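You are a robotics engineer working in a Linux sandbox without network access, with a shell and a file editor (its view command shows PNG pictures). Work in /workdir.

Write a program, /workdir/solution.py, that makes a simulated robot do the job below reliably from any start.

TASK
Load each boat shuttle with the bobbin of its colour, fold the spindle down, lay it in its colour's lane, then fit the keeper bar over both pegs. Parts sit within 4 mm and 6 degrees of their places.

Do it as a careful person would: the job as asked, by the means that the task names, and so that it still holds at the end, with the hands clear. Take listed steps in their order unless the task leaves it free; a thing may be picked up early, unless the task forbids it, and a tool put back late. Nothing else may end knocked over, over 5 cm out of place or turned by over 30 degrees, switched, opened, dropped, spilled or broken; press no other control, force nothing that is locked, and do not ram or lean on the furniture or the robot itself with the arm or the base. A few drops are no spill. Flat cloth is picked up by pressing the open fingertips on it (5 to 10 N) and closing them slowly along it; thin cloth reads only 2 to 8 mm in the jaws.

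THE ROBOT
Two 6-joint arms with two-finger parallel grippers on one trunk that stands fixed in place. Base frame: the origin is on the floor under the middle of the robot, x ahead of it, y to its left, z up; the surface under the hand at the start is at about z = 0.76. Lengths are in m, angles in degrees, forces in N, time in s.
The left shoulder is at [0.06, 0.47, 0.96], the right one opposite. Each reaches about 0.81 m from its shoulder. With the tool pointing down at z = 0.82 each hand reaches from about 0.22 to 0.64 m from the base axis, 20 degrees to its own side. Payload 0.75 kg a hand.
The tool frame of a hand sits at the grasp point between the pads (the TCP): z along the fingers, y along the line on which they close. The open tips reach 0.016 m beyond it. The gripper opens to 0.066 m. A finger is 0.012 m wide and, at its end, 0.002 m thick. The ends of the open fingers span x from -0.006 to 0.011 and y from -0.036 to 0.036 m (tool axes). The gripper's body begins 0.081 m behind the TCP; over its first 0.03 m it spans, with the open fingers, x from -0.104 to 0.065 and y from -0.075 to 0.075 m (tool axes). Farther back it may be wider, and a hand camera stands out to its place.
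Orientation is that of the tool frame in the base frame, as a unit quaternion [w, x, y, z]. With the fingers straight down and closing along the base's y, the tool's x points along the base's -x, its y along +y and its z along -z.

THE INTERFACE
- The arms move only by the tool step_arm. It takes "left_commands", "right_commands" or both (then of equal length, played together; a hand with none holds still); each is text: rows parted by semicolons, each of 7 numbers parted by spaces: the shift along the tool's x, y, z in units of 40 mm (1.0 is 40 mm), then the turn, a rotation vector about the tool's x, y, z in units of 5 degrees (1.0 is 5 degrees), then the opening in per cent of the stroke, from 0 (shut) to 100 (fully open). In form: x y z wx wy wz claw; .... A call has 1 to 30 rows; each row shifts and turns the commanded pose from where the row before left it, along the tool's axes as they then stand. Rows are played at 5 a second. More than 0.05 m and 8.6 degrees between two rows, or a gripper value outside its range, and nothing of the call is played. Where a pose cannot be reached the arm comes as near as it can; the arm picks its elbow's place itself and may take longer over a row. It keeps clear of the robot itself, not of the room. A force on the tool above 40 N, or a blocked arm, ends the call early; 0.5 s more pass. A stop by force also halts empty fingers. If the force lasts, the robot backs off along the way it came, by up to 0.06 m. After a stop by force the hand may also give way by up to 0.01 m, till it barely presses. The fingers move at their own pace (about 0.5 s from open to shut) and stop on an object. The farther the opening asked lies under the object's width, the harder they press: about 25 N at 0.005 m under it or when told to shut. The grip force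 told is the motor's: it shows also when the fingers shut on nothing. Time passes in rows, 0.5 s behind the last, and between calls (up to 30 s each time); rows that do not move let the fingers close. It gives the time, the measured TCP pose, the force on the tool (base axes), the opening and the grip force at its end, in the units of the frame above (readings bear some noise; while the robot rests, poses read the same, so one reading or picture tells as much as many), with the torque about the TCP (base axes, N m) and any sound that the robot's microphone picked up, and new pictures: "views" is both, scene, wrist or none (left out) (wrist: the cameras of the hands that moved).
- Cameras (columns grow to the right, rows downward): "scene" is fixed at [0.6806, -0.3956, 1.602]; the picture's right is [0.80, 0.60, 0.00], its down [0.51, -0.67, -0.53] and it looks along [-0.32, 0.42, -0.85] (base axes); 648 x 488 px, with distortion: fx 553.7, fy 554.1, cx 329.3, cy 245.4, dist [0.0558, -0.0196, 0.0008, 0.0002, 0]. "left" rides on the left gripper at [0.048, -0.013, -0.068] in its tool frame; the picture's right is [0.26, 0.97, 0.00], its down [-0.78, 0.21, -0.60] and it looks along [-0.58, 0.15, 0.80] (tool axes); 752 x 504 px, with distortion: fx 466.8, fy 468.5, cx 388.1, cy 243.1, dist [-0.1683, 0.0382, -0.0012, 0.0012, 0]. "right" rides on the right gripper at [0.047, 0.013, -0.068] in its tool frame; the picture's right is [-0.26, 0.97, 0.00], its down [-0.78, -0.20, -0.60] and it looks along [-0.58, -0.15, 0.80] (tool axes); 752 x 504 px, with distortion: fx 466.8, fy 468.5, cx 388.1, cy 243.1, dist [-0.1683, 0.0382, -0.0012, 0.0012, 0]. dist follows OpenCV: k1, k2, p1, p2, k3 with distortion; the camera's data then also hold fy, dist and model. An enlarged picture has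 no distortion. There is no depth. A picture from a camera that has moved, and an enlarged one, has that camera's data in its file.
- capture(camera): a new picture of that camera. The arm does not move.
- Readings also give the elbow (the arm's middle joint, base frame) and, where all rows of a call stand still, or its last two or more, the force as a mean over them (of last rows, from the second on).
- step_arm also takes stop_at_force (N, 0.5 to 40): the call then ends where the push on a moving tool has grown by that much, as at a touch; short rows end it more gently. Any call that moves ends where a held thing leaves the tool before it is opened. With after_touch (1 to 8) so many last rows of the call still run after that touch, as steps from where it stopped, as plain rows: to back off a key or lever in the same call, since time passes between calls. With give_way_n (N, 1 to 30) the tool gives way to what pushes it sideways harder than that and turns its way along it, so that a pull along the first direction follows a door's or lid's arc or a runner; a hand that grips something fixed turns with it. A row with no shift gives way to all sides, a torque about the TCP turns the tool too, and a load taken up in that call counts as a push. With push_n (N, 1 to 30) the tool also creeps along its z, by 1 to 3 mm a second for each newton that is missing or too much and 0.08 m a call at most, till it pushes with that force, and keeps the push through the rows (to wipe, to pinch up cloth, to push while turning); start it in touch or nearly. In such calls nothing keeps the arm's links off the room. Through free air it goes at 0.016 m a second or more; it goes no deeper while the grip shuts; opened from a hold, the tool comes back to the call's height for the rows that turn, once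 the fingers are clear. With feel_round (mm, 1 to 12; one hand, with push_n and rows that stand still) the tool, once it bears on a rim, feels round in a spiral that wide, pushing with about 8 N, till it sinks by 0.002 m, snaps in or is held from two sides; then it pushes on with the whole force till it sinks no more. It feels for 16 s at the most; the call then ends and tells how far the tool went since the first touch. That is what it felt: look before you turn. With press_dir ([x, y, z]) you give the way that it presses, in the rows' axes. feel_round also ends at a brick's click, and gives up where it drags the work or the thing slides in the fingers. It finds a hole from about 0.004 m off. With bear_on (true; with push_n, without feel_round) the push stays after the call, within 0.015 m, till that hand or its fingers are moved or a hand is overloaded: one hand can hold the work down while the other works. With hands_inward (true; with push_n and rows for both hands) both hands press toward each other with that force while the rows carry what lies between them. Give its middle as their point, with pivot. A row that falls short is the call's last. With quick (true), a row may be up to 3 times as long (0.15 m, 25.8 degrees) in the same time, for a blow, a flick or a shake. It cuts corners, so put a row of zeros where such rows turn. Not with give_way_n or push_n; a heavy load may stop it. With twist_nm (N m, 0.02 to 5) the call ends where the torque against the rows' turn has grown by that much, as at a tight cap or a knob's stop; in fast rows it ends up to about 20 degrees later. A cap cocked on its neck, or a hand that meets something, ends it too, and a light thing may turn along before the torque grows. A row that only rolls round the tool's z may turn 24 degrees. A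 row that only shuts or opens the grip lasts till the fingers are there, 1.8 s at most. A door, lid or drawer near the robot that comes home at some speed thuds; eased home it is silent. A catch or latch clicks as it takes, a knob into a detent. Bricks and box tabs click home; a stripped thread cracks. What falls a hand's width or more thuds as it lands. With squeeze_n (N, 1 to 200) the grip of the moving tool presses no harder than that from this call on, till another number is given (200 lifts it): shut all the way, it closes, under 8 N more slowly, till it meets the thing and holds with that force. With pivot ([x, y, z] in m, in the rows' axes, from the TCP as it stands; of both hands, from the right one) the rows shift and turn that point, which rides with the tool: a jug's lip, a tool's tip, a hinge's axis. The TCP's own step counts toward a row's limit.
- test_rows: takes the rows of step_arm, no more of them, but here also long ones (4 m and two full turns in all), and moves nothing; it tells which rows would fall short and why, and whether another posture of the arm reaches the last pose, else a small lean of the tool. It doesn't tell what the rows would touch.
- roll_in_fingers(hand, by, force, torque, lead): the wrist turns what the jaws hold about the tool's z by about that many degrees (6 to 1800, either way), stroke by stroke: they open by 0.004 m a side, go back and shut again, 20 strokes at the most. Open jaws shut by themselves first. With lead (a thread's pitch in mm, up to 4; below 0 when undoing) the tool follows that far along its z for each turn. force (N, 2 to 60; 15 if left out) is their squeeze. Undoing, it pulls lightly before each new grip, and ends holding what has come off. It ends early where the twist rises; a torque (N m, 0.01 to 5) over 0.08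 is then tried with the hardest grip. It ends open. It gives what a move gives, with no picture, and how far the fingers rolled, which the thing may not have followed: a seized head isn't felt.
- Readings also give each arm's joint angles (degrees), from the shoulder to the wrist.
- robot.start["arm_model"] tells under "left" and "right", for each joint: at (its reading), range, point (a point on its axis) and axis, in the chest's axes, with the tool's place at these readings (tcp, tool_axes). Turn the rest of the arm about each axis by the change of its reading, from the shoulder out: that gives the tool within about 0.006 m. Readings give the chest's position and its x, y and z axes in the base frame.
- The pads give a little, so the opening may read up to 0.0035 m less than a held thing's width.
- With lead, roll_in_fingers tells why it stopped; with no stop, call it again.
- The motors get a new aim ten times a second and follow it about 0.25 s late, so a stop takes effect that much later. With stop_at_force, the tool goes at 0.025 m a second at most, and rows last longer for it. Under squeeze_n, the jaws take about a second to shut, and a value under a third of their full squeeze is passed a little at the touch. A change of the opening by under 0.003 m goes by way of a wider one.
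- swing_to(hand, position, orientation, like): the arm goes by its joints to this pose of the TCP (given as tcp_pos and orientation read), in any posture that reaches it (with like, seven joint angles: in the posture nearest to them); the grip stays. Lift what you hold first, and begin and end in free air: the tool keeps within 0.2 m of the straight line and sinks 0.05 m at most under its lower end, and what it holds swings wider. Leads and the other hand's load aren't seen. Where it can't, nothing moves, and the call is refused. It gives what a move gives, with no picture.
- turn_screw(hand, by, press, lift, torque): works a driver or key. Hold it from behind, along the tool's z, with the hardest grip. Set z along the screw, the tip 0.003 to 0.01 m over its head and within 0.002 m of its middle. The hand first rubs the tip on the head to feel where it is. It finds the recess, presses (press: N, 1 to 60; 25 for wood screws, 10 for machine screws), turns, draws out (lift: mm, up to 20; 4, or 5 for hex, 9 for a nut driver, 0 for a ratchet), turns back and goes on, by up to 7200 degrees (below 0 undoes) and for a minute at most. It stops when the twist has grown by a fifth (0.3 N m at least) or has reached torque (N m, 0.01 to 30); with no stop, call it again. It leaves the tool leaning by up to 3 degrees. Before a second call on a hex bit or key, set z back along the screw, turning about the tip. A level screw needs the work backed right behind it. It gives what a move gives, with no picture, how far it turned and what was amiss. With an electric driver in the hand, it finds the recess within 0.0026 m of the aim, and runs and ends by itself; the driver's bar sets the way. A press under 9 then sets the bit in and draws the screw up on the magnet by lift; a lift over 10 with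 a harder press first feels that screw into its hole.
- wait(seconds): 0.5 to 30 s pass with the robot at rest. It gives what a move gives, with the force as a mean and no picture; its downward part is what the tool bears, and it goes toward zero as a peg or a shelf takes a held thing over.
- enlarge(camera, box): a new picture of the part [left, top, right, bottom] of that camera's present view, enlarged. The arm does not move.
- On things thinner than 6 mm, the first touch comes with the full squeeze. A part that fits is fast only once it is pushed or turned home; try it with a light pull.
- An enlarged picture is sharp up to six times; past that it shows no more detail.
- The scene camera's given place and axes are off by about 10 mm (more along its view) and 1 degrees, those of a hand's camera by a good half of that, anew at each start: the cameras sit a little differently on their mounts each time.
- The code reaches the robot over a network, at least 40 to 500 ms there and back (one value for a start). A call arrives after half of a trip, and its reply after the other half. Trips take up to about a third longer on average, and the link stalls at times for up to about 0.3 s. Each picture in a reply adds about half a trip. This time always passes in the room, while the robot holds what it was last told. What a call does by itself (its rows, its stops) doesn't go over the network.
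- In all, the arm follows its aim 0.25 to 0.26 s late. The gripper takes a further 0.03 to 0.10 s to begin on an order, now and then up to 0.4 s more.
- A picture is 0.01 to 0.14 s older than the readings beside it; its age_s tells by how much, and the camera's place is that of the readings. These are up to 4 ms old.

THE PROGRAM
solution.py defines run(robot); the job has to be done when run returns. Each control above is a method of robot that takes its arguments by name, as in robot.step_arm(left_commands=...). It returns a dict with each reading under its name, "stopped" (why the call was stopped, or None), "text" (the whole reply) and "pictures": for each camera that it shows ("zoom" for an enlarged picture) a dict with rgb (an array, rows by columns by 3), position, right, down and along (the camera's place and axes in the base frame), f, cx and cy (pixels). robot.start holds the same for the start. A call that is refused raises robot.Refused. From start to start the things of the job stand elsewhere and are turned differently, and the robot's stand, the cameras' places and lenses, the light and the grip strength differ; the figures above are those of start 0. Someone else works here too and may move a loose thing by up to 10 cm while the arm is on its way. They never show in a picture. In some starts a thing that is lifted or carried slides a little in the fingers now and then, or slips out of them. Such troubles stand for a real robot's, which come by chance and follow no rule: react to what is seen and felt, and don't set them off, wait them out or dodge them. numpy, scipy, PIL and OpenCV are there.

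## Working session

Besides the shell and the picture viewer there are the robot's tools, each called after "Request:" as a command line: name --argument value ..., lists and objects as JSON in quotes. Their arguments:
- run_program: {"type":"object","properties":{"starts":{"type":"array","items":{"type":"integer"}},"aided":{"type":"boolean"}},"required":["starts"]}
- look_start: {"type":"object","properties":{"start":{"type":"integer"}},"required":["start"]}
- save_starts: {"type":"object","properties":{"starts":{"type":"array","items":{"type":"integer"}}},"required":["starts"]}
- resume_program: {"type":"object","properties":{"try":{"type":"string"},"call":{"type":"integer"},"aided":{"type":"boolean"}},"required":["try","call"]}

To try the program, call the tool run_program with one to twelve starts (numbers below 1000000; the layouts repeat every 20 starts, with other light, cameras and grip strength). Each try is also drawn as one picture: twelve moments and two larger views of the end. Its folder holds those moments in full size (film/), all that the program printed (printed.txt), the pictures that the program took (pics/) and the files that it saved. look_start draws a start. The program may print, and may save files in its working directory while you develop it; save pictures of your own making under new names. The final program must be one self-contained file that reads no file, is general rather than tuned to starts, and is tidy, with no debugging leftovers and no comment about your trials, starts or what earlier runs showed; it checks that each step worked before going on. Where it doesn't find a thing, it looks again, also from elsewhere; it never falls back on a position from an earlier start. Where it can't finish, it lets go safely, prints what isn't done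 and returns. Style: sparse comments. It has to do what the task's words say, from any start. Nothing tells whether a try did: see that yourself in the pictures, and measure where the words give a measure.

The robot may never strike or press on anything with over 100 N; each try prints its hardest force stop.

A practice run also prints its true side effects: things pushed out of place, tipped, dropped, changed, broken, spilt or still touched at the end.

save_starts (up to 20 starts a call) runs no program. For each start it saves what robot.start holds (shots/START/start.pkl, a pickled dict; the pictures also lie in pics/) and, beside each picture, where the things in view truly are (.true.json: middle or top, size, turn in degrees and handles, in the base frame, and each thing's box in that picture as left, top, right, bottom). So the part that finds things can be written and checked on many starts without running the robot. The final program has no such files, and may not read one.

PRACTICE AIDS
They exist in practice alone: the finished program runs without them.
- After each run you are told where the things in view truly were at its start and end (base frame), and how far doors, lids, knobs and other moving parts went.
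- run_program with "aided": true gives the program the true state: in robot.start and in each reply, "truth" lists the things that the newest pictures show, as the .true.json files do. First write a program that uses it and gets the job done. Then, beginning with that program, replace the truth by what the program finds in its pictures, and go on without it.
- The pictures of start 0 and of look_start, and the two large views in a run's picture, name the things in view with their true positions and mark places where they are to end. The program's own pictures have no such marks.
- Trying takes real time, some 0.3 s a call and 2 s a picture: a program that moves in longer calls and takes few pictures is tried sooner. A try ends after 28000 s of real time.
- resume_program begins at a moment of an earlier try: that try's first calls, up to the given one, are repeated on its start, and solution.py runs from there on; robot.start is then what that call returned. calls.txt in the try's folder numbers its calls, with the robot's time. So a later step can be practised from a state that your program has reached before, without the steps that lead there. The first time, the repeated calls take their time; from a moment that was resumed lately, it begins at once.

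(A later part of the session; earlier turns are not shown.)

```bash
cd /workdir; cat dev/p3_view.py dev/p4_arm.py
```

```text
# ---------------------------------------------------------------- pictures

TINTS = ("teal", "purple", "yellow", "wood", "pale", "brown", "white")


def camera_pose(picture):
    axes = np.transpose([picture["right"], picture["down"], picture["along"]])
    return frame(picture["position"], Rotation.from_matrix(axes).as_matrix())


def tint_maps(hsv, tan):
    """How well each pixel has each of the TINTS, from -1 to 1. The hulls are paler than tan, the rack's saturation."""
    hue, saturation, value = cv2.split(hsv)
    lit = ramp(value, 0.04, 0.1)

    def tint(hues, saturations):
        return np.interp(hue, hues, (0, 1, 1, 0)) * np.interp(saturation, saturations, (0, 1, 1, 0)) * lit

    glare = ramp(value, .86, .94)
    burnt = ramp(saturation, .1, .05) * glare
    maps = (tint((155, 167, 192, 205), (.14, .26, 1, 2)),
            tint((275, 292, 330, 345), (.12, .22, 1, 2)),
            np.maximum(tint((37, 43, 60, 70), (.36, .5, 1, 2)), tint((48, 52, 62, 70), (.18, .28, 1, 2)) * glare),
            np.maximum(tint((24, 30, 50, 60), (.05, .13, .55, .7)) * ramp(value, .15, .3), burnt),
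            np.maximum(tint((28, 34, 66, 80), (.02, .06, tan - .1, tan - .04)) * ramp(value, .3, .45), burnt),
            tint((5, 14, 28, 33), (.18, .3, 1, 2)),
            ramp(saturation, .25, .15) * ramp(value, .35, .5))
    return np.array([cv2.GaussianBlur(2 * m - 1, (0, 0), 1) for m in maps], np.float32)


class View:
    """A picture. Poses are given in its camera's frame."""

    def __init__(self, picture, camera, arm_solids, tan=0.35):
        self.rgb = picture["rgb"].astype(np.float32) / 255
        self.camera = camera
        self.focal = np.array([picture["f"], picture.get("fy", picture["f"])])
        self.centre = np.array([picture["cx"], picture["cy"]])
        self.distortion = picture.get("dist", np.zeros(5))
        self.is_close = camera.parent is not None or not np.any(self.distortion)
        self.size = np.array(self.rgb.shape[1::-1])
        self.hsv = cv2.cvtColor(cv2.GaussianBlur(self.rgb, (0, 0), 0.8), cv2.COLOR_RGB2HSV)
        self.tints = tint_maps(self.hsv, tan)
        pixels = lattice(range(0, self.size[0], 12), range(0, self.size[1], 12), (0,))[:, :2]
        rays = carry(camera.pose, self.rays(pixels) * 3)
        covered = hidden(camera.pose[:3, 3], rays, arm_solids).reshape(-1, -(-self.size[1] // 12)).T
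        self.tints *= 1 - cv2.resize(covered.astype(np.float32), self.size)

    def project(self, points):
        k1, k2, p1, p2, _ = self.distortion
        x, y = (np.clip(points[..., k] / np.maximum(points[..., 2], MM), -1.5, 1.5) for k in (0, 1))
        r = x * x + y * y
        gain = 1 + r * (k1 + r * k2)
        return np.stack([x * gain + 2 * p1 * x * y + p2 * (r + 2 * x * x),
                         y * gain + 2 * p2 * x * y + p1 * (r + 2 * y * y)], -1) * self.focal + self.centre

    def rays(self, pixels):
        rays = np.c_[(pixels - self.centre) / self.focal, np.ones(len(pixels))]
        for _ in range(6):
            rays[:, :2] += (pixels - self.project(rays)) / self.focal
        return rays

    def shows(self, points):
        pixels = self.project(points)
        return (points[:, 2] > 20 * MM) & (pixels > 4).all(1) & (pixels < self.size - 5).all(1)

    def saturations(self, points):
        columns, rows = self.project(points[self.shows(points)]).astype(int).T
        return list(self.hsv[rows, columns, 1])

    def likeness(self, part, poses, solids=NOTHING):
        """How well the tints agree with the part at each pose, up to 1; but for what the solids hide of the first."""
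        groups = list(part.probes())
        if not groups:
            return np.ones(len(poses))
        points = np.concatenate([g[0] for g in groups]) * MM
        tints = np.concatenate([[TINTS.index(g[1])] * len(g[0]) for g in groups])
        weights = np.concatenate([[g[2]] * len(g[0]) for g in groups])
        axes, origins = poses[:, :3, :3], poses[:, :3, 3]
        if part.round:
            side = unit(np.cross(origins, axes[:, :, 2]))
            axes = np.stack([np.cross(side, axes[:, :, 2]), side, axes[:, :, 2]], 2)
        places = points @ axes.transpose(0, 2, 1) + origins[:, None]
        pixels = np.rint(self.project(places)).astype(int)
        inside = np.clip(pixels, 0, self.size - 1)
        values = self.tints[tints, inside[..., 1], inside[..., 0]] * (inside == pixels).all(2)
        return values @ (weights * ~hidden(np.zeros(3), places[0], solids)) / np.abs(weights).sum()

    def sift(self, part, poses, spread, count):
        """The likeliest few distinct poses, after climbing from the best of those given."""
        if not len(poses):
            return []
        poses = poses[np.argsort(-self.likeness(part, poses))[:60]]
        for scale in (1, 0.6, 0.35, 0.2):
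            steps = DICE.multivariate_normal(np.zeros(6), spread * scale ** 2, (len(poses), 40))
            steps[:, 0] = 0
            trials = poses[:, None] @ twists(steps.reshape(-1, 6)).reshape(len(poses), -1, 4, 4)
            scores = self.likeness(part, trials.reshape(-1, 4, 4)).reshape(len(poses), -1)
            poses = trials[np.arange(len(poses)), scores.argmax(1)]
        chosen = []
        for pose in poses[np.argsort(-scores.max(1))]:
            if all(length(pose[:3, 3] - other[:3, 3]) > 6 * MM for other in chosen):
                chosen.append(pose)
        return chosen[:count]

    def scatter(self, part, rest, count=25000):
        """Poses, resting like rest, that put some probe of the part on some pixel of that probe's tint.
        A lost part is sought round the place where it was lost, more widely each time."""
        groups = [g for g in part.probes() if g[2] == 1]
        eye, poses = self.camera.pose[:3, 3], [np.zeros((0, 4, 4))]
        for points, tint, _ in groups:
            rays = self.rays(DICE.permutation(np.argwhere(self.tints[TINTS.index(tint)] > 0))[:count, ::-1]) @ self.camera.pose[:3, :3].T
            rays /= np.maximum(-rays[:, 2:], 1e-6)
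            spots = (eye + rays * (eye[2] - TABLE - 20 * MM))[:, :2]
            rays = rays[(np.abs(spots - (0.48, 0.1)) < (0.25, 0.62)).all(1) & (length(spots - part.pose[:2, 3]) < (0.45 * part.losses or 2))]
            if len(rays):
                share = count // len(groups)
                trials = twists(np.outer(DICE.uniform(-np.pi, np.pi, share), np.r_[0, 0, 0, Z])) @ rest
                offsets = np.einsum("nij,nj->ni", trials[:, :3, :3], DICE.choice(points, share) * MM)
                trials[:, :3, 3] = eye + DICE.choice(rays, share) * (eye[2] - TABLE - rest[2, 3] - offsets[:, 2:]) - offsets
                poses.append(trials)
        return inverse(self.camera.pose) @ np.concatenate(poses)

    def outline(self, part, pose, solids):
        """Points, normals, tangents and contrasts of the part's edges that show, and which are of holes."""
        rows = []
        for edge, contrast, shown in part.edges(inverse(pose)[:3, 3] / MM):
            weights = np.array(CONTRASTS[contrast.split()[-1]]) * (-1 if " " in contrast else 1)
            rows.append(np.c_[edge[0] * MM, edge[1], edge[2], np.tile([*weights, contrast == "hole"], (len(edge[0]), 1))][
                np.broadcast_to(shown, len(edge[0]))])
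        rows = np.concatenate(rows)
        points = carry(pose, rows[:, :3])
        return np.split(rows[self.shows(points) & ~hidden(np.zeros(3), points, solids)], (3, 6, 9, 12), 1)

    def trace(self, pose, outline, reach):
        """Looks across each edge point for the real edge: its place, its normal and whether it is there."""
        points, normals, tangents, contrasts, _ = outline
        pixels = self.project(carry(pose, points))
        along = unit(self.project(carry(pose, points + 1e-4 * tangents)) - pixels)
        across = along[:, ::-1] * (1, -1)
        across *= np.sign(np.sum((self.project(carry(pose, points + 1e-4 * normals)) - pixels) * across, 1))[:, None]
        steps = np.arange(-reach - 3, reach + 3.01, 0.5)
        grid = (pixels[:, None, None] + steps[:, None, None] * across[:, None, None]
                + np.arange(-2, 3)[:, None] * along[:, None, None]).astype(np.float32)
        samples = cv2.remap(self.rgb, grid.reshape(len(points), -1, 2), None, cv2.INTER_CUBIC,
                            borderMode=cv2.BORDER_REPLICATE)
        slopes = -2 * gaussian_filter1d(samples.reshape(*grid.shape[:3], 3).mean(2), 1.6, axis=1, order=1)
        strength = np.where(contrasts.any(1)[:, None], np.sum(slopes * contrasts[:, None], 2), 0.58 * length(slopes))
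        peaks = (strength >= np.roll(strength, 1, 1)) & (strength > np.roll(strength, -1, 1)) & (np.abs(steps) <= reach)
        best = np.where(peaks, strength * np.exp(-0.8 * (steps / reach) ** 2), -1).argmax(1).clip(1, len(steps) - 2)
        before, peak, after = (strength[np.arange(len(points)), best + k] for k in (-1, 0, 1))
        offsets = steps[best] + 0.25 * (before - after) / np.minimum(before - 2 * peak + after, -1e-9)
        return pixels + offsets[:, None] * across, across, peaks[np.arange(len(points)), best] & (peak > 0.01)

    def fit(self, part, guess, spread, solids, span=4):
        """Pulls the part's edges onto those in the picture, from up to span mm away."""
        error, prior = np.zeros(6), np.linalg.inv(spread)
        scale = self.focal[0] * MM / max(length(guess[:3, 3]), 0.08)
        for distance in [d for d in (18, 15, 12, 10, 8, 6.5, 5, 4, 3, 2, 1.2, 0.7, 0.7) if d <= span]:
            reach = max(distance * scale, min(4, 1.4 + 0.85 * distance))
            pose = guess @ twist(error)
            outline = self.outline(part, pose, solids)
            points = outline[0]
            if len(points) < 16:
                return Sighting(pose)
            pixels, across, there = self.trace(pose, outline, reach)
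            for _ in range(3):
                pose = guess @ twist(error)
                misses = np.sum((pixels - self.project(carry(pose, points + 1e-5 * np.r_[[0 * X], np.eye(3)][:, None])))
                                * across, 2)
                pulls = (misses[0] - misses[1:]).T / 1e-5
                change = np.c_[pulls, np.cross(points, pulls)]
                weights = there / (1 + (misses[0] / (0.25 * reach)) ** 2) / (0.25 * reach) ** 2 * min(1, 40 / len(points))
                information = change.T @ (change * weights[:, None])
                error += np.linalg.solve(information + prior, change.T @ (weights * misses[0]) - prior @ error)
        hits = there & (np.abs(misses[0]) < 0.35 * reach)
        return Sighting(guess @ twist(error), information, hits.sum(), len(hits), hits[outline[4][:, 0] > 0])


class Sighting:
    """A fitted pose, with how many of the part's edge points were met."""

    def __init__(self, pose, information=np.zeros((6, 6)), hits=0, points=0, holes=()):
        self.pose, self.hits = pose, hits
        self.holed = sum(holes) >= max(10, 0.6 * len(holes))
        self.share, self.score = hits / max(points, 1), hits - points / 2
        floor = doubt(0.12, 0.06) + block_diag(np.outer(*[inverse(pose)[:3, 3] * 0.002] * 2), np.zeros((3, 3)))
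        values, vectors = np.linalg.eigh(np.linalg.solve(np.eye(6) + information @ floor, information))
        self.weight = np.sqrt(np.maximum(values, 0))[:, None] * vectors.T


# ---------------------------------------------------------------- arms

JOINTS = [0, 1, 3, 4, 5, 6]
OPEN = 66


class Linkage(Node):
    """An arm's six joints. Its state is their zero offsets."""
    play = np.diag((np.array([1, 1, 1, 3, 3, 3]) * DEG) ** 2)

    def __init__(self, belief, model, chest):
        super().__init__(belief, self.play, Node(belief, doubt(9, 0.05)))
        self.zero = np.radians(model["at"])[JOINTS]
        self.limits = np.radians(model["range"])[JOINTS]
        self.axes = unit(np.array(model["axis"])[JOINTS])
        self.pivots = np.array(model["point"])[JOINTS] + chest
        self.end = frame(model["tcp"] + chest, Rotation.from_matrix(np.transpose(model["tool_axes"])).as_matrix())
        self.offsets, self.angles = np.zeros(6), self.zero
        self.correct(np.zeros(6))

    def chain(self, angles):
        """Tool pose, joint axes and joint places of the ideal arm."""
        pose, axes, pivots = np.eye(4), [], []
        for axis, pivot, angle in zip(self.axes, self.pivots, angles - self.zero):
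            axes.append(pose[:3, :3] @ axis)
            pivots.append(carry(pose, pivot))
            rotation = turn(axis * angle)
            pose = pose @ frame(pivot - rotation @ pivot, rotation)
        return pose @ self.end, np.array(axes), np.array(pivots)

    def jacobian(self, angles):
        pose, axes, pivots = self.chain(angles)
        return pose, np.r_[np.cross(axes, pose[:3, 3] - pivots).T, axes.T]

    def screws(self, angles):
        _, axes, pivots = self.chain(angles)
        return np.r_[np.cross(pivots, axes).T, axes.T]

    def own_sway(self):
        return adjoint(self.parent.pose) @ self.screws(self.angles + self.offsets)

    def correct(self, error):
        self.offsets = self.offsets + error
        self.local = self.chain(self.angles + self.offsets)[0]

    def read(self, angles, tool):
        """Takes the joint readings, refined by the finer reading of the tool's pose."""
        pose, jacobian = self.jacobian(angles)
        trust = np.r_[[1 / (0.07 * MM)] * 3, [1 / (0.05 * DEG)] * 3]
        rows = np.r_[jacobian * trust[:, None], np.eye(6) / (0.04 * DEG)]
        self.angles = angles + np.linalg.lstsq(rows, np.r_[gap(tool, pose) * trust, np.zeros(6)], rcond=None)[0]
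        self.correct(np.zeros(6))

    def tool_at(self, angles):
        return self.parent.pose @ self.chain(angles + self.offsets)[0]

    def solve(self, goal, angles):
        """Joint readings that put the real tool at the goal, or None."""
        goal, angles = inverse(self.parent.pose) @ goal, angles + self.offsets
        for _ in range(20):
            pose, jacobian = self.jacobian(angles)
            error = gap(goal, pose)
            if np.abs(error).max() < 1e-5:
                angles = (angles - self.offsets + np.pi) % (2 * np.pi) - np.pi
                return angles if self.slack(angles) > 0 else None
            step = np.linalg.solve(jacobian.T @ jacobian + 1e-5 * np.eye(6), jacobian.T @ error)
            angles = angles + step / max(1, np.abs(step).max() / 0.5)
        return None

    def slack(self, angles):
        """How far the posture is from joint limits, a straight elbow and a straight wrist."""
        return min((angles - self.limits[:, 0]).min() - 4 * DEG, (self.limits[:, 1] - angles).min() - 4 * DEG,
                   angles[2] - 24 * DEG, angles[4] - 14 * DEG)


class Lag:
    """How far each joint trails its aim: a rigid drift of the commanded pose, friction and sag."""

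    def __init__(self, linkage):
        self.linkage = linkage
        self.state = np.r_[np.zeros(6), .3, .65, .46, .2, .2, .3, 0, 0, -.2, 0, 0, 0] * DEG
        self.covariance = np.diag((np.repeat([0, 0.12, 0.25], 6) * DEG) ** 2)
        self.upset(0.5)

    def upset(self, degrees):
        screws = self.linkage.screws(self.linkage.angles) * degrees * DEG
        self.covariance[:6, :6] += screws @ screws.T

    def terms(self, angles, ways):
        return np.c_[np.linalg.inv(self.linkage.screws(angles)), np.diag(ways), np.eye(6)]

    def lead(self, angles, ways=np.zeros(6)):
        return self.terms(angles, ways) @ self.state

    def learn(self, aim, ways):
        self.covariance += np.diag((np.repeat([0, 0.04, 0.07], 6) * DEG) ** 2)
        self.upset(0.02)
        rows = self.terms(self.linkage.angles, ways)[ways != 0]
        misses = np.clip((aim - self.linkage.angles)[ways != 0] - rows @ self.state, -2 * DEG, 2 * DEG)
        noise = np.eye(len(rows)) * (0.15 * DEG) ** 2
        gain = np.linalg.solve(rows @ self.covariance @ rows.T + noise, rows @ self.covariance).T
        self.state += gain @ misses
        self.covariance -= gain @ rows @ self.covariance


def finger_solids(opening):
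    y = opening / 2
    finger = np.array([wedge((-13, 15, y, y + 14, -14), (-6, 7, y, y + 2, 16)),
                       wedge((-26, 27, y, y + 30, -62), (-13, 15, y, y + 14, -14)),
                       block(12, 32, y, y + 34, -62, -35)])
    return np.r_[finger, finger * (1, -1, 1)]


def link_solid(start, end, radius):
    axes = Rotation.align_vectors([end - start], [Z])[0].as_matrix()
    return carry(frame(start, axes), post(0, radius, 0, length(end - start) / MM))


class Arm:
    def __init__(self, robot, belief, side):
        self.robot, self.side, start = robot, side, robot.start
        self.linkage = Linkage(belief, start["arm_model"][side], np.array(start["chest position"]))
        self.tool = Node(belief, doubt(0, 0), self.linkage)
        self.read(start)
        mount = inverse(self.tool.pose) @ camera_pose(start["pictures"][side])
        self.camera = Node(belief, doubt(7, 0.7), self.tool, mount)
        y = mount[1, 3] / MM
        self.body = np.array([block(38, 72, y - 17, y + 17, -86, -52), block(-35, 65, -75, 75, -135, -81),
                              block(-104, -35, -40, 40, -170, -95), block(-45, 45, -45, 45, -245, -135)])
        self.home = self.aim = self.angles
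        self.lag = Lag(self.linkage)
        self.claw = 100

    @property
    def angles(self):
        return self.linkage.angles

    def read(self, reply):
        self.reply = reply
        axes = Rotation.from_quat(np.roll(reply[self.side + "_orientation"], -1)).as_matrix()
        self.linkage.read(np.radians(reply[self.side + "_joint angles"])[JOINTS], frame(reply[self.side + "_tcp_pos"], axes))
        self.tool.reset(self.linkage, np.eye(4), doubt(0.15, 0.04))
        self.opening = reply[self.side + "_grip_width"] / MM

    def distrust(self, boost):
        self.linkage.loosen(self.linkage.play * boost / 25)
        self.linkage.parent.loosen(doubt(2, 0) * boost)
        self.camera.loosen(doubt(1.5, 0.15) * boost)

    def solids(self, angles=None, opening=None):
        """Six solids for the fingers, four for the hand and two for the arm, in the base frame."""
        angles = self.angles if angles is None else angles
        tool, _, pivots = self.linkage.chain(angles + self.linkage.offsets)
        hand = carry(tool, np.r_[finger_solids(self.opening if opening is None else opening), self.body])
        links = [link_solid(pivots[2], pivots[4], 40), link_solid(pivots[1], pivots[2], 45)]
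        return carry(self.linkage.parent.pose, np.r_[hand, links])

    def blinds(self):
        """What the fingers hide from their own camera."""
        return np.r_[self.solids()[[0, 3]], self.solids(opening=self.opening + 9)[[1, 2, 4, 5]]]

    def line(self, goals, angles=None):
        """Postures along straight lines through the tool poses, or None."""
        path = [self.angles if angles is None else angles]
        for goal in goals:
            start = self.linkage.tool_at(path[-1])
            way = gap(goal, start)
            count = int(max(length(way[:3]) / (15 * MM), length(way[3:]) / (5 * DEG))) + 1
            for share in np.arange(1, count + 1) / count:
                pose = frame(start[:3, 3] + share * way[:3], turn(share * way[3:]) @ start[:3, :3])
                angles = self.linkage.solve(pose, path[-1])
                if angles is None or np.abs(angles - path[-1]).max() > 25 * DEG:
                    return None
                path.append(angles)
        return path

    def posture(self, goal):
        """Joint readings for the goal with the elbow up and the wrist bent down, or None."""
        wrist = carry(goal, (0, 0, -0.2)) - self.linkage.pivots[1]
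        if length(wrist) > 0.62:
            return None
        seed = self.home + np.r_[(heading(wrist) - heading(self.linkage.end[:3, 3] - self.linkage.pivots[1]))
                                 * np.sign(self.linkage.axes[0, 2]), np.zeros(5)]
        seed[5] += untwist(inverse(self.linkage.tool_at(seed)) @ goal)[5] * np.sign(self.linkage.axes[5] @ self.linkage.end[:3, 2])
        return self.linkage.solve(goal, seed)

    def paced(self, path, pace):
        """The path in rows of at most pace mm, with a gentle start and end."""
        poses = [self.linkage.chain(angles)[0] for angles in path]
        steps = [max(length(gap(b, a)[:3]) / (pace * MM), length(gap(b, a)[3:]) / (pace * 0.2 * DEG),
                     np.abs(qb - qa).max() / (pace * 0.2 * DEG))
                 for a, b, qa, qb in zip(poses, poses[1:], path, path[1:])]
        marks = np.r_[0, np.cumsum(steps)]
        speeds = np.ones(int(marks[-1] + 1.5))
        speeds[[0, -1]] = 0.5
        times = np.cumsum(speeds) / speeds.sum() * marks[-1]
        return np.transpose([np.interp(times, marks, joint) for joint in np.transpose(path)])

    def follow(self, path, pace=32, free=True):
        """Moves along the postures. Each joint is led by its lag, which is learnt in free air."""
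        aims, last, ways = [], self.angles, np.zeros(6)
        for angles in self.paced(path, pace):
            moving = np.abs(angles - last) > 0.05 * DEG
            ways, last = np.where(moving, np.sign(angles - last), ways), np.where(moving, angles, last)
            aims.append(angles + self.lag.lead(angles, ways))
        self.play(aims)
        if free and ways.any():
            self.lag.learn(self.aim, ways)

    def play(self, aims, views="none"):
        steps, last = [], self.aim
        for aim in aims:
            way = gap(self.linkage.chain(aim)[0], self.linkage.chain(last)[0])
            count = int(max(length(way[:3]) / (44 * MM), length(way[3:]) / (7.5 * DEG))) + 1
            steps += list(np.linspace(last, aim, count + 1)[1:])
            last = aim
        for first in range(0, len(steps), 30):
            batch = steps[first:first + 30]
            poses = [self.linkage.chain(angles)[0] for angles in [self.aim, *batch]]
            rows = [gap(inverse(a) @ b, np.eye(4)) / np.repeat([40 * MM, 5 * DEG], 3) for a, b in zip(poses, poses[1:])]
            text = ";".join(" ".join(f"{value:.5f}" for value in (*row, self.claw)) for row in rows)
            self.read(self.robot.step_arm(**{self.side + "_commands": text}, views=views))
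            self.aim = batch[-1]
            if self.reply["stopped"]:
                self.aim = self.angles + self.lag.lead(self.angles)
                self.lag.upset(1)
                raise Setback(f"the {self.side} arm stopped: {self.reply['stopped']}")

    def go(self, *goals, pace=20, free=True):
        path = self.line(goals)
        if path is None:
            raise Setback(f"the {self.side} arm cannot reach")
        self.follow(path, pace, free)

    def creep(self, goal, points, free=True):
        """A short move that takes the points to their places and leaves the jerky wrist joints at rest."""
        angles, used, weights = self.angles.copy(), [0, 1, 2, 5][:2 + len(points)], (1, 1, 0.2)
        for _ in range(3):
            _, axes, pivots = self.linkage.chain(angles + self.linkage.offsets)
            places = carry(self.linkage.tool_at(angles), points)
            change = np.cross(axes[used, None], places - pivots[used, None]) * weights
            wanted = (carry(goal, points) - places) * weights
            angles[used] += np.linalg.lstsq(change.reshape(len(used), -1).T, wanted.ravel(), rcond=None)[0]
        self.follow([self.angles, angles], 5, free)

    def miss(self, goal, points):
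        """Offsets, in mm, of points that ride on the tool from where they would be at the goal."""
        return (carry(self.tool.pose, points) - carry(goal, points)) / MM

    def settle(self, goal, tolerance, points=((0, 0, 0),), tries=5):
        """Nudges till the points are within tolerance (mm) across, and nearly so in height."""
        for _ in range(tries):
            misses = self.miss(goal, points)
            if length(gap(goal, self.tool.pose)[3:]) > 2.5 * DEG or length(misses).max() > 10:
                self.go(goal)
            elif length(misses[:, :2]).max() > tolerance or abs(misses[:, 2].mean()) > 1.3 * tolerance:
                self.creep(goal, points)
            else:
                return

    def open_to(self, opening):
        """The fingers go to this opening (mm) with the next move."""
        self.claw = np.clip(100 * opening / OPEN, 0, 100)

    def grip(self, opening):
        self.open_to(opening)
        self.play([self.aim] * 2)
```

```bash
cd /workdir; cat dev/p5_world.py dev/p6_plan.py
```

```text
# ---------------------------------------------------------------- what is where

class World:
    def __init__(self, robot):
        self.robot, self.belief = robot, Belief()
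        self.arms = [Arm(robot, self.belief, side) for side in ("left", "right")]
        overview = robot.start["pictures"]["scene"]
        self.scene_camera = Node(self.belief, doubt((8, 8, 16), 1), local=camera_pose(overview))
        self.overview = View(overview, self.scene_camera, self.arm_solids(self.scene_camera))
        self.rack, self.bar = Rack(self.belief), Bar(self.belief)
        self.shuttles, self.spindles, self.bobbins = (
            {colour: kind(self.belief, colour) for colour in COLOURS} for kind in (Shuttle, Spindle, Bobbin))
        self.loose = [self.rack, *self.shuttles.values(), *self.bobbins.values(), self.bar]
        self.parts = self.loose + list(self.spindles.values())
        self.fixtures, self.bench, self.upset = [], [], False
        self.tans = {camera: [0.35] for camera in (self.scene_camera, *(arm.camera for arm in self.arms))}

    def holder(self, part):
        return next((arm for arm in self.arms if part.rides_on(arm.tool)), None)

    def load_of(self, arm):
        return next((part for part in self.loose if part.parent is arm.tool), None)

    def is_seated(self, part):
        if not (part.found and self.rack.found) or self.holder(part):
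            return False
        marks = lattice((-part.half, part.half), (-part.width / 2, part.width / 2), (0,)) * MM
        errors = [carry(inverse(self.rack.pose @ seat) @ part.pose, marks) - marks for seat in self.rack.seats(part)]
        return any((np.abs(error) / MM < part.leeway).all() for error in errors)

    def solids_but(self, part):
        """Of all that is known and does not ride on the part."""
        solids = [carry(p.pose, p.solids) for p in self.parts if p.found and not p.rides_on(part)]
        return np.concatenate([NOTHING, *solids, *self.fixtures])

    def arm_solids(self, camera):
        return np.concatenate([arm.blinds() if camera is arm.camera else arm.solids() for arm in self.arms])

    # ------------------------------------------------------------ changes of hold

    def clamp(self, part, arm):
        """The pads centre the part and square it; it can still slide and turn between them."""
        local = inverse(arm.tool.pose) @ part.pose @ inverse(part.lying)
        across = unit(np.cross(local[:3, 2], np.cross(Y, local[:3, 2]))) if part.round else local[:3, 1] * np.sign(local[1, 1])
        local = spin(np.cross(across, Y)) @ local
        local[1, 3] = 0
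        local = local @ part.lying
        part.losses = 0
        part.reset(arm.tool, local, seen_from(local, doubt((1.5, 0.3, 1.5), (0.5, 2.5, 0.5))))
        part.play = seen_from(local, doubt((4, 0.6, 4), (3, 7, 2)))

    def leave(self, part, base=None):
        part.attach(base, part.free_play / 4)
        part.play = part.free_play

    def thread(self, part, base, seat):
        """The part has slid home over the rods of base."""
        part.play = part.threaded_play
        part.reset(base, seat, part.play)

    def discover(self, part, pose):
        """Starts a part afresh: flat on the table, or loosely placed if other things lie under it."""
        rest = min(part.rests, key=lambda rest: abs(abs(rest[2, 2]) - abs(pose[2, 2])) + abs(TABLE + rest[2, 3] - pose[2, 3]))
        standing = rest[2, 2] > 0.5
        level = spin(Z * heading(pose[:3, 2 if part.round and not standing else 0])) @ rest
        level[:3, 3] = *pose[:2, 3], TABLE + rest[2, 3]
        part.placed, part.play = True, part.free_play
        if part.round:
            part.reset(None, level, doubt((30, 30, 8 if part.losses else 3), (3, 3, 0)) if standing else doubt((8, 30, 30), (20, 6, 0)))
        elif part is not self.rack and room(carry(level, part.skin) * (1, 1, 0) + Z * (TABLE + 8 * MM), self.solids_but(part)) < -4 * MM:
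            part.reset(None, level, seen_from(part.lying, doubt((30, 30, 15), (10, 6, 20))))
        else:
            level[2, 3] = TABLE + part.lying[2, 3]
            part.reset(None, level, seen_from(part.lying, doubt((30, 30, 1), (0.5, 0.5, 20))))
            part.play = seen_from(part.lying, doubt((6, 6, 0.5), (0.4, 0.4, 4)))
        if not self.upset:
            self.bench.append(carry(level, part.skin)[:, :2])
        if isinstance(part, Shuttle) and not self.spindles[part.colour].placed:
            spindle = self.spindles[part.colour]
            spindle.placed, spindle.parent = True, part
            spindle.set_angle(0, 0.3)

    # ------------------------------------------------------------ taking pictures

    def glance(self, arm, *wanted, witnessed=()):
        arm.play([arm.aim], views="wrist")
        return self.study(arm.reply["pictures"][arm.side], arm.camera, wanted, witnessed)

    def scan(self, *wanted):
        return self.study(self.robot.capture(camera="scene")["pictures"]["scene"], self.scene_camera, wanted)

    def zoom(self, points, *wanted):
        """Enlarges the scene picture round the points."""
        pixels = self.overview.project(carry(inverse(self.scene_camera.pose), points))
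        size = self.overview.size
        half = size / 2 * np.clip(((np.ptp(pixels, axis=0) + 30) / size).max(), 1 / 6, 1)
        middle = np.clip((pixels.min(0) + pixels.max(0)) / 2, half, size - half)
        box = [int(value) for value in (*(middle - half), *(middle + half))]
        return self.study(self.robot.enlarge(camera="scene", box=box)["pictures"]["zoom"], self.scene_camera, wanted)

    def inspect(self, *parts):
        return self.zoom(np.concatenate([carry(part.pose, part.skin) for part in parts]), *parts)

    # ------------------------------------------------------------ reading them

    def study(self, picture, camera, wanted, witnessed=()):
        """Updates all parts in the picture, hunts for those wanted, and gives the sightings by part.
        Witnessed are the sightings that the scene camera has just had."""
        view, seen = View(picture, camera, self.arm_solids(camera), np.median(self.tans[camera])), {}
        parts = [part for part in self.parts if part in self.loose or part in wanted]
        for part in sorted(parts, key=lambda part: part not in wanted and part is not self.rack):
            witness = witnessed[part] if part in witnessed and not self.holder(part) else None
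            sighting = self.locate(view, part, part in wanted, witness is not None)
            if sighting and self.accept(camera, part, sighting, part in wanted, witness, seen):
                seen[part] = sighting
            if witness or part in seen:
                part.missed = False
        if self.rack in seen and not self.upset:
            self.tans[camera] += view.saturations(carry(seen[self.rack].pose, self.rack.margins * MM))
        return seen

    def locate(self, view, part, wanted, vouched):
        others = [carry(p.pose, p.solids) for p in self.parts if p.found and p is not part]
        solids = carry(inverse(view.camera.pose), np.concatenate(others + [self.arm_solids(view.camera)]))
        best = self.track(view, part, solids) if part.found else None
        if vouched:
            best = best or self.track(view, part, solids, doubt(9, 2))
        elif wanted and part.parent is None and (best.share < 0.8 if best else part.missed or not part.found):
            best = self.hunt(view, part, solids, best.score + 8 if best else 0) or best
        return best if best and best.hits >= (16 if wanted else 40) else None

    def surprises(self, sighting, part, camera):
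        return self.belief.surprise(part, camera, sighting.pose, sighting.weight) > 30

    def accept(self, camera, part, sighting, wanted, witness, seen):
        """A surprise means that the part or its base has moved or, if the scene camera denies that, that the arm is ill calibrated."""
        for boost in (1, 4, 16):
            if not self.surprises(sighting, part, camera):
                break
            if witness and sighting.share < 0.8 or not wanted and (sighting.hits < 60 or camera is not self.scene_camera):
                return False
            for other in self.parts:
                if part.rides_on(other) and other not in seen:
                    other.loosen(other.play * boost)
            if witness:
                self.belief.observe(part, self.scene_camera, witness.pose, witness.weight)
                next(arm for arm in self.arms if arm.camera is camera).distrust(boost)
        self.belief.observe(part, camera, sighting.pose, sighting.weight)
        return True

    def track(self, view, part, solids, more=0):
        """Looks near the expected place. A part that should show there and does not is marked as missed."""
        expected, spread = inverse(view.camera.pose) @ part.pose, self.belief.spread(part, view.camera) + more
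        showing = len(view.outline(part, expected, solids)[0])
        if showing < 16:
            return None
        play, wide = spread + part.play / 2 + doubt(0.5, 0.2), 2 * spread + part.play
        best = self.best_fit(view, part, [(expected, 4)], play, solids)
        if best is None or best.share < 0.9:
            draws = expected @ twists(DICE.multivariate_normal(np.zeros(6), wide, 3000))
            guesses = [(part.without_spin(pose, expected), span) for pose in view.sift(part, draws, wide / 12, 2)
                       for span in {4, max(4, np.sqrt(wide.diagonal()[:3].max()) * 1.2 / MM)}]
            guesses += [(expected @ move, 4) for move in part.lookalikes()]
            other = self.best_fit(view, part, guesses, play, solids)
            if best is None or other is not None and other.score > best.score + 4:
                best = other
        if best and (best.share < 0.75 or best.hits < part.edge_count / 5) and self.surprises(best, part, view.camera):
            best = None
        if best is None and showing > part.edge_count / 2:
            part.missed = True
        return best

    def hunt(self, view, part, solids, least):
        """Looks all over the picture for a fit that scores over least; close views also for a lost part that is overturned."""
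        before, finds, spread = part.quarter, {}, doubt(4, 2)
        for quarter in part.quarters if (part.losses or before) and view.is_close else (0,):
            part.quarter, likeness = quarter, 0.5 if quarter else 0.3
            guesses = []
            for rest in part.rests:
                propped = rest[2, 3] > part.rests[0][2, 3]
                steps = seen_from(rest, doubt((4, 4, 2), 2) if propped else doubt((4, 4, 0.5), (0.3, 0.3, 2)))
                guesses += view.sift(part, view.scatter(part, rest), steps, 4)
            best = self.best_fit(view, part, itertools.product([guess @ flip for guess in guesses for flip in part.flips], (4, 10)),
                                 spread, solids, likeness)
            if best:
                best = self.best_fit(view, part, [(best.pose @ move, 4) for move in (np.eye(4), *part.lookalikes())], spread, solids, likeness)
            if best and best.score > least and best.hits >= 0.35 * part.edge_count and best.holed == part.holed and not (
                    quarter and room(carry(view.camera.pose @ best.pose, part.skin), self.solids_but(part)) < -6 * MM):
                finds[quarter] = best
        part.quarter = max(finds, key=lambda quarter: finds[quarter].score, default=before)
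        if not finds:
            return None
        self.discover(part, view.camera.pose @ finds[part.quarter].pose)
        expected = inverse(view.camera.pose) @ part.pose
        return view.fit(part, part.without_spin(finds[part.quarter].pose, expected), spread, solids)

    def best_fit(self, view, part, guesses, spread, solids, likeness=None):
        """Near the expected place, edges that fit well count even if the tints are off."""
        def is_good(sighting):
            if likeness is None and sighting.share > 0.85 and (sighting.hits > part.edge_count / 2 or self.holder(part)):
                return True
            return sighting.share > part.least_share and view.likeness(part, sighting.pose[None], solids)[0] > (likeness or 0.05)

        sightings = [view.fit(part, guess, spread, solids, span) for guess, span in guesses]
        return max(filter(is_good, sightings), key=lambda sighting: sighting.score, default=None)


# ---------------------------------------------------------------- keeping clear

class Surroundings:
    """What an arm, with all that it holds, has to keep clear of. Distances are in mm."""

    def __init__(self, world, arm, spared=()):
        self.arm = arm
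        parts = [p for p in world.parts if p.found and not any(p.rides_on(s) for s in (arm.tool, *spared))]
        others = [other.solids() for other in world.arms if other is not arm]
        self.solids = np.concatenate([carry(p.pose, p.solids) for p in parts] + others + world.fixtures)
        self.points = np.concatenate([carry(p.pose, p.skin) for p in parts] + [s.reshape(-1, 3) for s in others]
                                     + [skin(solids) for solids in world.fixtures])
        self.load = [carry(inverse(arm.tool.pose) @ p.pose, p.solids) for p in world.parts if p.rides_on(arm.tool)]

    def distances(self, solids):
        corners = solids.reshape(-1, 3)
        near = ((self.points > corners.min(0) - 0.04) & (self.points < corners.max(0) + 0.04)).all(1)
        return min(room(self.points[near], solids), room(corners, self.solids), corners[:, 2].min() - TABLE) / MM

    def clearance(self, angles, opening=None):
        """For the fingers and for the rest of the arm."""
        solids = self.arm.solids(angles, opening)
        return self.distances(solids[:6]), min(self.distances(solids[6:]), (solids[6:, :, 2].min() - TABLE) / MM - 15)

    def least(self, angles):
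        load = [self.distances(carry(self.arm.linkage.tool_at(angles), solids)) for solids in self.load]
        return min(*self.clearance(angles), *load)

    def route(self, goal):
        """The lowest clear way to the posture: up by the shoulder, across and down."""
        def tool(angles):
            return self.arm.linkage.tool_at(angles)

        def footprint(angles):
            return carry(tool(angles), lattice((-60, 60), (-20, 20), (0,)) * MM)[:, :2] / MM

        def needed(angles):
            """Only close to its ends may the way be as tight as they are."""
            return min(tight + 0.3 * max(0, length(footprint(angles) - marks).max() - 12) for marks, tight in ends)

        start = self.arm.angles
        ends = [(footprint(angles), self.least(angles) - 2) for angles in (start, goal)]
        for margin, lift in itertools.product((20, 8), (0, 15, 30, 50, 75, 110, 150, 200, 260)):
            top = min(tool(start)[2, 3], tool(goal)[2, 3]) / MM + lift
            corners = [start, *(angles - max(0, top - tool(angles)[2, 3] / MM) / 8 * DEG * np.eye(6)[1] for angles in (start, goal)), goal]
            path = [start] + [angles for a, b in zip(corners, corners[1:])
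                              for angles in np.linspace(a, b, int(np.abs(b - a).max() / (2 * DEG)) + 2)[1:]]
            if all(self.least(angles) >= min(margin, needed(angles)) for angles in DICE.permutation(path)):
                return path
        raise Setback(f"the {self.arm.side} arm finds no clear way")
```

```bash
cd /workdir; cat dev/p7_job.py
```

```text
# ---------------------------------------------------------------- handling

def backed(tool, distance=55):
    """The pose from which the tool comes in."""
    return frame(unit(Z - tool[:3, 2]) * distance * MM) @ tool


class Hands:
    """Getting about, looking, taking and leaving."""

    def __init__(self, robot):
        self.robot, self.world = robot, World(robot)
        self.left, self.right = self.world.arms
        self.calibrated, self.origins, self.whim = [], {}, 0
        self.berths = {arm: self.berth(arm) for arm in self.world.arms}

    # ------------------------------------------------------------ getting about

    def travel(self, arm, tool):
        angles = arm.posture(tool)
        if angles is None:
            raise Setback(f"the {arm.side} arm cannot reach")
        arm.follow(Surroundings(self.world, arm).route(angles), 20 if self.world.load_of(arm) else 32)

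    def berth(self, arm):
        """The resting pose that hides least of the table from the scene camera."""
        shoulder = arm.linkage.pivots[1]
        field = lattice(np.linspace(0.28, 0.56, 8), np.linspace(-0.32, 0.5, 22), (TABLE,))
        spots = [frame((*shoulder[:2], TABLE)) @ spin(-Z * inwards * DEG * np.sign(shoulder[1])) @ shift(reach, 0, height) @ pointing(0)
                 for reach, inwards, height in ((220, 0, 280), (150, 0, 380), (220, 45, 380))]
        return min(spots, key=lambda spot: hidden(self.world.scene_camera.pose[:3, 3], field, arm.solids(arm.posture(spot))).sum())

    def park(self, but=None):
        for arm, berth in self.berths.items():
            if arm is not but and length(gap(berth, arm.tool.pose)[:3]) > 40 * MM:
                self.travel(arm, berth)

    def cost(self, around, tool, opening, lift, margin=0):
        """How awkward a tool pose is, with the ways to it from behind and from lift mm above; infinite if it can't be had."""
        arm = around.arm
        angles = arm.posture(tool) if tool[2, 2] < -0.3 else None
        if angles is None:
            return np.inf
        postures = angles, arm.linkage.solve(raised(tool, lift), angles), arm.posture(backed(tool))
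        if any(posture is None for posture in postures):
            return np.inf
        fingers, body = around.clearance(angles, opening)
        if fingers < 0.5 + margin or body < 4 + margin:
            return np.inf
        slack = min(map(arm.linkage.slack, postures)) / DEG
        blind = hidden(self.world.scene_camera.pose[:3, 3], raised(tool, -40)[None, :3, 3], arm.solids(angles, opening))[0]
        return max(0, 20 - slack) + 2 * max(0, 4 - fingers) + max(0, 18 - body) + 6 * blind + abs(angles[5]) + abs(angles[3])

    def choose(self, arm, part, goals, lift):
        """The best grasp for taking the part and setting it at one of the goals, or None. Whim varies the choice."""
        around = Surroundings(self.world, arm, [part])
        options = [(penalty + DICE.uniform(0, self.whim) + self.cost(around, part.pose @ grasp, part.opening, 50), grasp)
                   for penalty, grasp in part.grasps()]
        least, best = np.inf, None
        for cost, grasp in sorted(options, key=lambda option: option[0]):
            if cost >= least:
                break
            cost += min(self.cost(around, goal @ end @ grasp, part.width + 8, lift) for goal in goals for end in part.ends)
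            if cost < least:
                least, best = cost, grasp
        return best

    def best_seat(self, arm, part, base, seats, lift):
        """The seat on base that the arm can best bring the held part to."""
        around = Surroundings(self.world, arm)
        costs = [self.cost(around, base.pose @ seat @ inverse(part.local), part.width + 5, lift, -2) for seat in seats]
        if np.isinf(min(costs)):
            self.put_away(arm)
            raise Setback(f"the {part.name} cannot be brought to its place as it was held")
        return seats[np.argmin(costs)]

    # ------------------------------------------------------------ finding things

    def aim_camera(self, arm, point, swing=0, tilt=0):
        """Turns the hand camera on a point, if it can; swing is the view's turn away from the arm's direction."""
        self.park(but=arm)
        ray = np.array((0.35, -0.35, 1) if self.world.load_of(arm) else (0, -0.2, 1))
        if not self.world.load_of(arm):
            arm.open_to(OPEN)
        target = carry(arm.camera.local, unit(ray) * 0.26)
        around = Surroundings(self.world, arm)
        for share, lean in itertools.product((1, 0.5), (0, 12, -12, 24, 36)):
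            azimuth = heading(point - arm.linkage.pivots[1]) + share * swing * DEG
            tool = frame(point) @ pointing(azimuth, (tilt + lean) * DEG) @ inverse(frame(target))
            angles = arm.posture(tool)
            if angles is not None and around.least(angles) > 30 and tool[2, 3] > TABLE + 0.12:
                self.travel(arm, tool)
                return True
        return False

    def look_at(self, point, parts):
        arm = min(self.world.arms, key=lambda arm: length(point - arm.linkage.pivots[1]))
        return self.world.glance(arm, *parts) if self.aim_camera(arm, point) else {}

    def calibrate(self, arm):
        """Shows the hand camera, from several sides, parts that the scene camera has just seen."""
        world = self.world
        if arm in self.calibrated:
            return
        self.find(world.rack)
        near = min((part for part in world.loose if part.found and part is not world.bar and not world.holder(part)),
                   key=lambda part: length(part.pose[:3, 3] - arm.linkage.pivots[1]))
        for part, swing, tilt in ((world.rack, 0, 10), (world.rack, 70, -10), (world.rack, -60, 0),
                                  (near, 0, 0), (near, 70, -10), (near, -60, 15)):
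            if self.aim_camera(arm, part.pose[:3, 3], swing, tilt):
                world.glance(arm, part, witnessed=world.scan(part))
        self.calibrated.append(arm)

    def looks(self, parts):
        """Ever more thorough looks for the parts; each gives those that it shows."""
        world = self.world

        def known():
            return (part for part in list(parts) if part in parts and part.found)

        for part in known():
            yield world.inspect(*[p for p in known() if length(p.pose[:3, 3] - part.pose[:3, 3]) < 0.12])
        self.park()
        yield world.scan(*parts)
        for part in known():
            yield world.inspect(part)
        for part in known():
            yield self.look_at(part.pose[:3, 3], parts)
        for part in parts:
            if part.parent is None or part.missed and not world.holder(part):
                world.leave(part)
                part.missed = True
        self.park()
        spots = sorted(lattice((0.36, 0.54), np.arange(-0.28, 0.5, 0.18), (TABLE,)), key=lambda spot: length(spot - parts[0].pose[:3, 3]))
        for spot in spots:
            yield world.zoom(spot + lattice((-0.16, 0.16), (-0.16, 0.16), (0,)), *parts)
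        for spot in spots:
            yield self.look_at(spot, parts)

    def find(self, *parts):
        missing = list(parts)
        for seen in itertools.chain([{}], self.looks(missing)):
            missing[:] = [part for part in missing if part not in seen]
            if not missing:
                return
        for part in missing:
            if part.parent is None:
                part.lose()
        raise Setback("cannot find the " + " or the ".join(part.name for part in missing))

    def find_upright(self, *parts):
        self.find(*parts)
        for part in parts:
            if part.quarter:
                raise Setback(f"the {part.name} lies overturned")

    def look_across(self, part, point, *wanted):
        """Looks at the long side of the part till the last thing wanted shows."""
        arm = self.left
        across = ((heading(part.pose[:3, 0]) - heading(point - arm.linkage.pivots[1])) / DEG + 90) % 180
        for swing in sorted((across, across - 180), key=abs):
            if self.aim_camera(arm, point, swing, 25) and wanted[-1] in self.world.glance(arm, *wanted):
                return

    def watch(self, arm, *parts):
        """Looks with both cameras, and stops if a part is not where it should show."""
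        seen = self.world.inspect(*parts)
        seen |= self.world.glance(arm, *parts, witnessed=seen)
        for part in parts:
            if part.missed and part not in seen and not self.world.holder(part):
                raise Setback(f"the {part.name} is not where it was")
        self.check_hold(arm)
        return seen

    # ------------------------------------------------------------ taking and leaving

    def check_hold(self, arm):
        part = self.world.load_of(arm)
        if part is not None and arm.opening < part.width - 6:
            self.world.leave(part)
            part.lose()
            raise Setback(f"the {part.name} slipped out of the fingers")

    def pick(self, arm, part, base, seats, lift):
        """Takes the part so that it can be brought to one of the seats on base."""
        world = self.world
        self.calibrate(arm)
        self.park(but=arm)
        for _ in range(4):
            grasp = self.choose(arm, part, [base.pose @ seat for seat in seats], lift)
            if grasp is None:
                raise Setback(f"the {arm.side} hand finds no grasp on the {part.name}")
            planned = part.pose @ grasp
            arm.open_to(part.opening)
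            self.travel(arm, backed(planned))
            if part not in self.watch(arm, part):
                raise Setback(f"the {part.name} does not show")
            if length(carry(part.pose @ grasp, np.eye(3) * 0.08) - carry(planned, np.eye(3) * 0.08)).max() < 10 * MM:
                break
        else:
            raise Setback(f"the {part.name} does not stay put")
        self.calibrated.remove(arm)
        arm.go(backed(part.pose @ grasp, 25), part.pose @ grasp, pace=14)
        world.glance(arm, part)
        if length(arm.miss(part.pose @ grasp, [0 * X]))[0] > 10:
            raise Setback(f"the fingers did not get round the {part.name}")
        arm.settle(part.pose @ grasp, 1.3, tries=3)
        arm.grip(0)
        if not -5 < arm.opening - part.width < 2.5:
            arm.grip(part.opening)
            world.leave(part)
            part.lose()
            raise Setback(f"the fingers missed the {part.name}")
        self.calibrated.append(arm)
        if part.round:
            if part.pose[2, 2] > 0.9 and part.pose[2, 3] > TABLE + 5 * MM:
                world.fixtures.append(carry(frame((*part.pose[:2, 3], TABLE)), [post(0, 4, 0, 38), post(0, 25, 0, 12)]))
            if grasp[2, 2] > 0:
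                part.local = part.local @ part.ends[1]
        self.origins[part] = part.pose
        world.clamp(part, arm)
        arm.go(raised(arm.tool.pose, 45 if part.round else 32), pace=12, free=False)
        world.glance(arm, part)
        self.check_hold(arm)

    def take(self, part, base, seats, lift):
        """Gets the part upright into the left hand, with the right one's help if need be."""
        self.find_upright(*[p for p in (base, part) if not self.world.holder(p)])
        self.park(but=self.left)
        if part.parent is not self.left.tool:
            if self.world.holder(part) or self.choose(self.left, part, [base.pose @ seat for seat in seats], lift) is None:
                self.pass_over(part)
            self.pick(self.left, part, base, seats, lift)
        return self.best_seat(self.left, part, base, seats, lift)

    def turn_up(self, part):
        """Lets an overturned part topple on the table, by a quarter turn."""
        world = self.world
        if not world.holder(part):
            if part.quarter == 1 and part is not world.bar:
                part.placed = False
                self.look_across(part, part.pose[:3, 3], part)
            self.find(part)
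            if not part.quarter:
                return
            spots = sorted(self.table_spots(part, part.toppling()), key=lambda spot: length(spot[:3, 3] - self.left.linkage.pivots[1]))
            if not spots:
                raise Setback(f"there is no room to turn the {part.name} up")
            spots = spots[::len(spots) // 30 + 1]
            arm = self.right if self.choose(self.left, part, spots, 40) is None else self.left
            self.pick(arm, part, world.rack, inverse(world.rack.pose) @ spots, 40)
        self.set_down(world.holder(part), part, self.table_spots(part, part.toppling()))
        part.lose()
        self.find(part)

    def pass_over(self, part):
        """The right hand sets the part on the rack, where both hands reach."""
        rack, spots = self.world.rack, self.rack_spots(part)
        if not spots:
            raise Setback(f"the left hand finds no grasp on the {part.name}")
        if part.parent is not self.right.tool:
            self.pick(self.right, part, rack, spots, 40)
        self.set_down(self.right, part, [rack.pose @ spot for spot in spots])
        self.park(but=self.left)
        self.find(part)

    def rack_spots(self, part, colours=COLOURS):
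        """A bobbin stands in an empty lane of these colours; the bar lies on the laid shuttles."""
        world, rack = self.world, self.world.rack
        laid = [colour for colour in COLOURS if world.is_seated(world.shuttles[colour])]
        if not rack.found or isinstance(part, Shuttle) or part.quarter:
            return []
        if part.round:
            return [shift(rack.lanes[colour], y, rack.floor) @ spin(Z * azimuth * DEG)
                    for colour in colours if colour not in laid for y in (-60, 60) for azimuth in range(0, 360, 45)]

        def is_borne(spot):
            points = carry(spot, np.outer(np.arange(-100, 101, 4), X) * MM) / MM
            borne = (np.abs(points[:, :1] - [rack.lanes[colour] for colour in laid]) < 13).any(1) & (np.abs(points[:, 1]) < 75)
            return borne[:19].any() and borne[-19:].any() and room(carry(spot, part.skin), rack.solids[1:]) > 10 * MM

        return list(filter(is_borne, [shift(x, y, rack.floor + 26.4) @ spin(Z * yaw * DEG)
                                      for x in (-56, -28, 0, 28, 56) for y in (-35, 0, 35) for yaw in range(0, 360, 15)]))

    def table_spots(self, part, rest):
        """Free places amid those where parts first lay."""
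        bench, solids = ConvexHull(np.concatenate(self.world.bench)), self.world.solids_but(part)
        places = lattice(*[np.arange(low, high, 0.025) for low, high in zip(bench.min_bound, bench.max_bound)], (TABLE,))
        spots = [frame(place) @ spin(Z * yaw * DEG) @ rest for place in places for yaw in range(0, 360, 30)]

        def depth(points):
            return -(points.reshape(-1, 3)[:, :2] @ bench.equations[:, :2].T + bench.equations[:, 2]).max()

        return [spot for spot in spots if depth(spot[:3, 3]) > 45 * MM and depth(carry(spot, part.solids)) > 0
                and room(carry(spot, part.skin), solids) > 15 * MM]

    def set_down(self, arm, part, *choices):
        """Leaves the part at the handiest spot of the first list that has one."""
        self.park(but=arm)
        around = Surroundings(self.world, arm)
        for spots in choices:
            costs = [self.cost(around, raised(spot @ inverse(part.local), 7), part.width + 9, 40)
                     + 40 * length(spot[:3, 3] - self.left.linkage.pivots[1]) for spot in spots]
            if min(costs, default=np.inf) < np.inf:
                break
        else:
            raise Setback(f"there is no room to set the {part.name} down")
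        spot = spots[np.argmin(costs)]
        self.travel(arm, raised(spot @ inverse(part.local), 30))
        self.watch(arm, part)
        arm.go(raised(spot @ inverse(part.local), 6), pace=12)
        arm.go(raised(spot @ inverse(part.local), -0.5), pace=5, free=False)
        self.release(arm, part)

    def put_away(self, arm):
        part = self.world.load_of(arm)
        on_rack = [self.world.rack.pose @ spot for spot in self.rack_spots(part, [part.colour])]
        self.set_down(arm, part, on_rack, self.table_spots(part, part.lying), [] if part.round else [self.origins[part]])

    def release(self, arm, part, base=None):
        """If one finger lies over the part, the hand first draws off level, which helps the part to topple."""
        self.check_hold(arm)
        arm.grip(part.width + 9)
        self.world.leave(part, base)
        if abs(arm.tool.pose[2, 1]) > 0.5:
            arm.go(frame(-35 * MM * unit(arm.tool.pose[:3, 2] * (1, 1, 0))) @ arm.tool.pose, pace=7)
        arm.go(backed(arm.tool.pose, 50), pace=14)

    def recover(self):
        """Gets the hands clear and looks at everything anew."""
        world = self.world
        world.upset = True
        for arm in world.arms:
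            with suppress(Setback):
                self.check_hold(arm)
            part = world.load_of(arm)
            for height in (100, 60, 30):
                away = raised(arm.tool.pose, height) if part else backed(arm.tool.pose, height)
                if arm.tool.pose[2, 3] < TABLE + 0.19 and arm.line([away]):
                    arm.go(away, pace=12, free=False)
                    break
        self.park()
        world.scan(*world.loose)
        for spindle in world.spindles.values():
            spindle.missed = True
```

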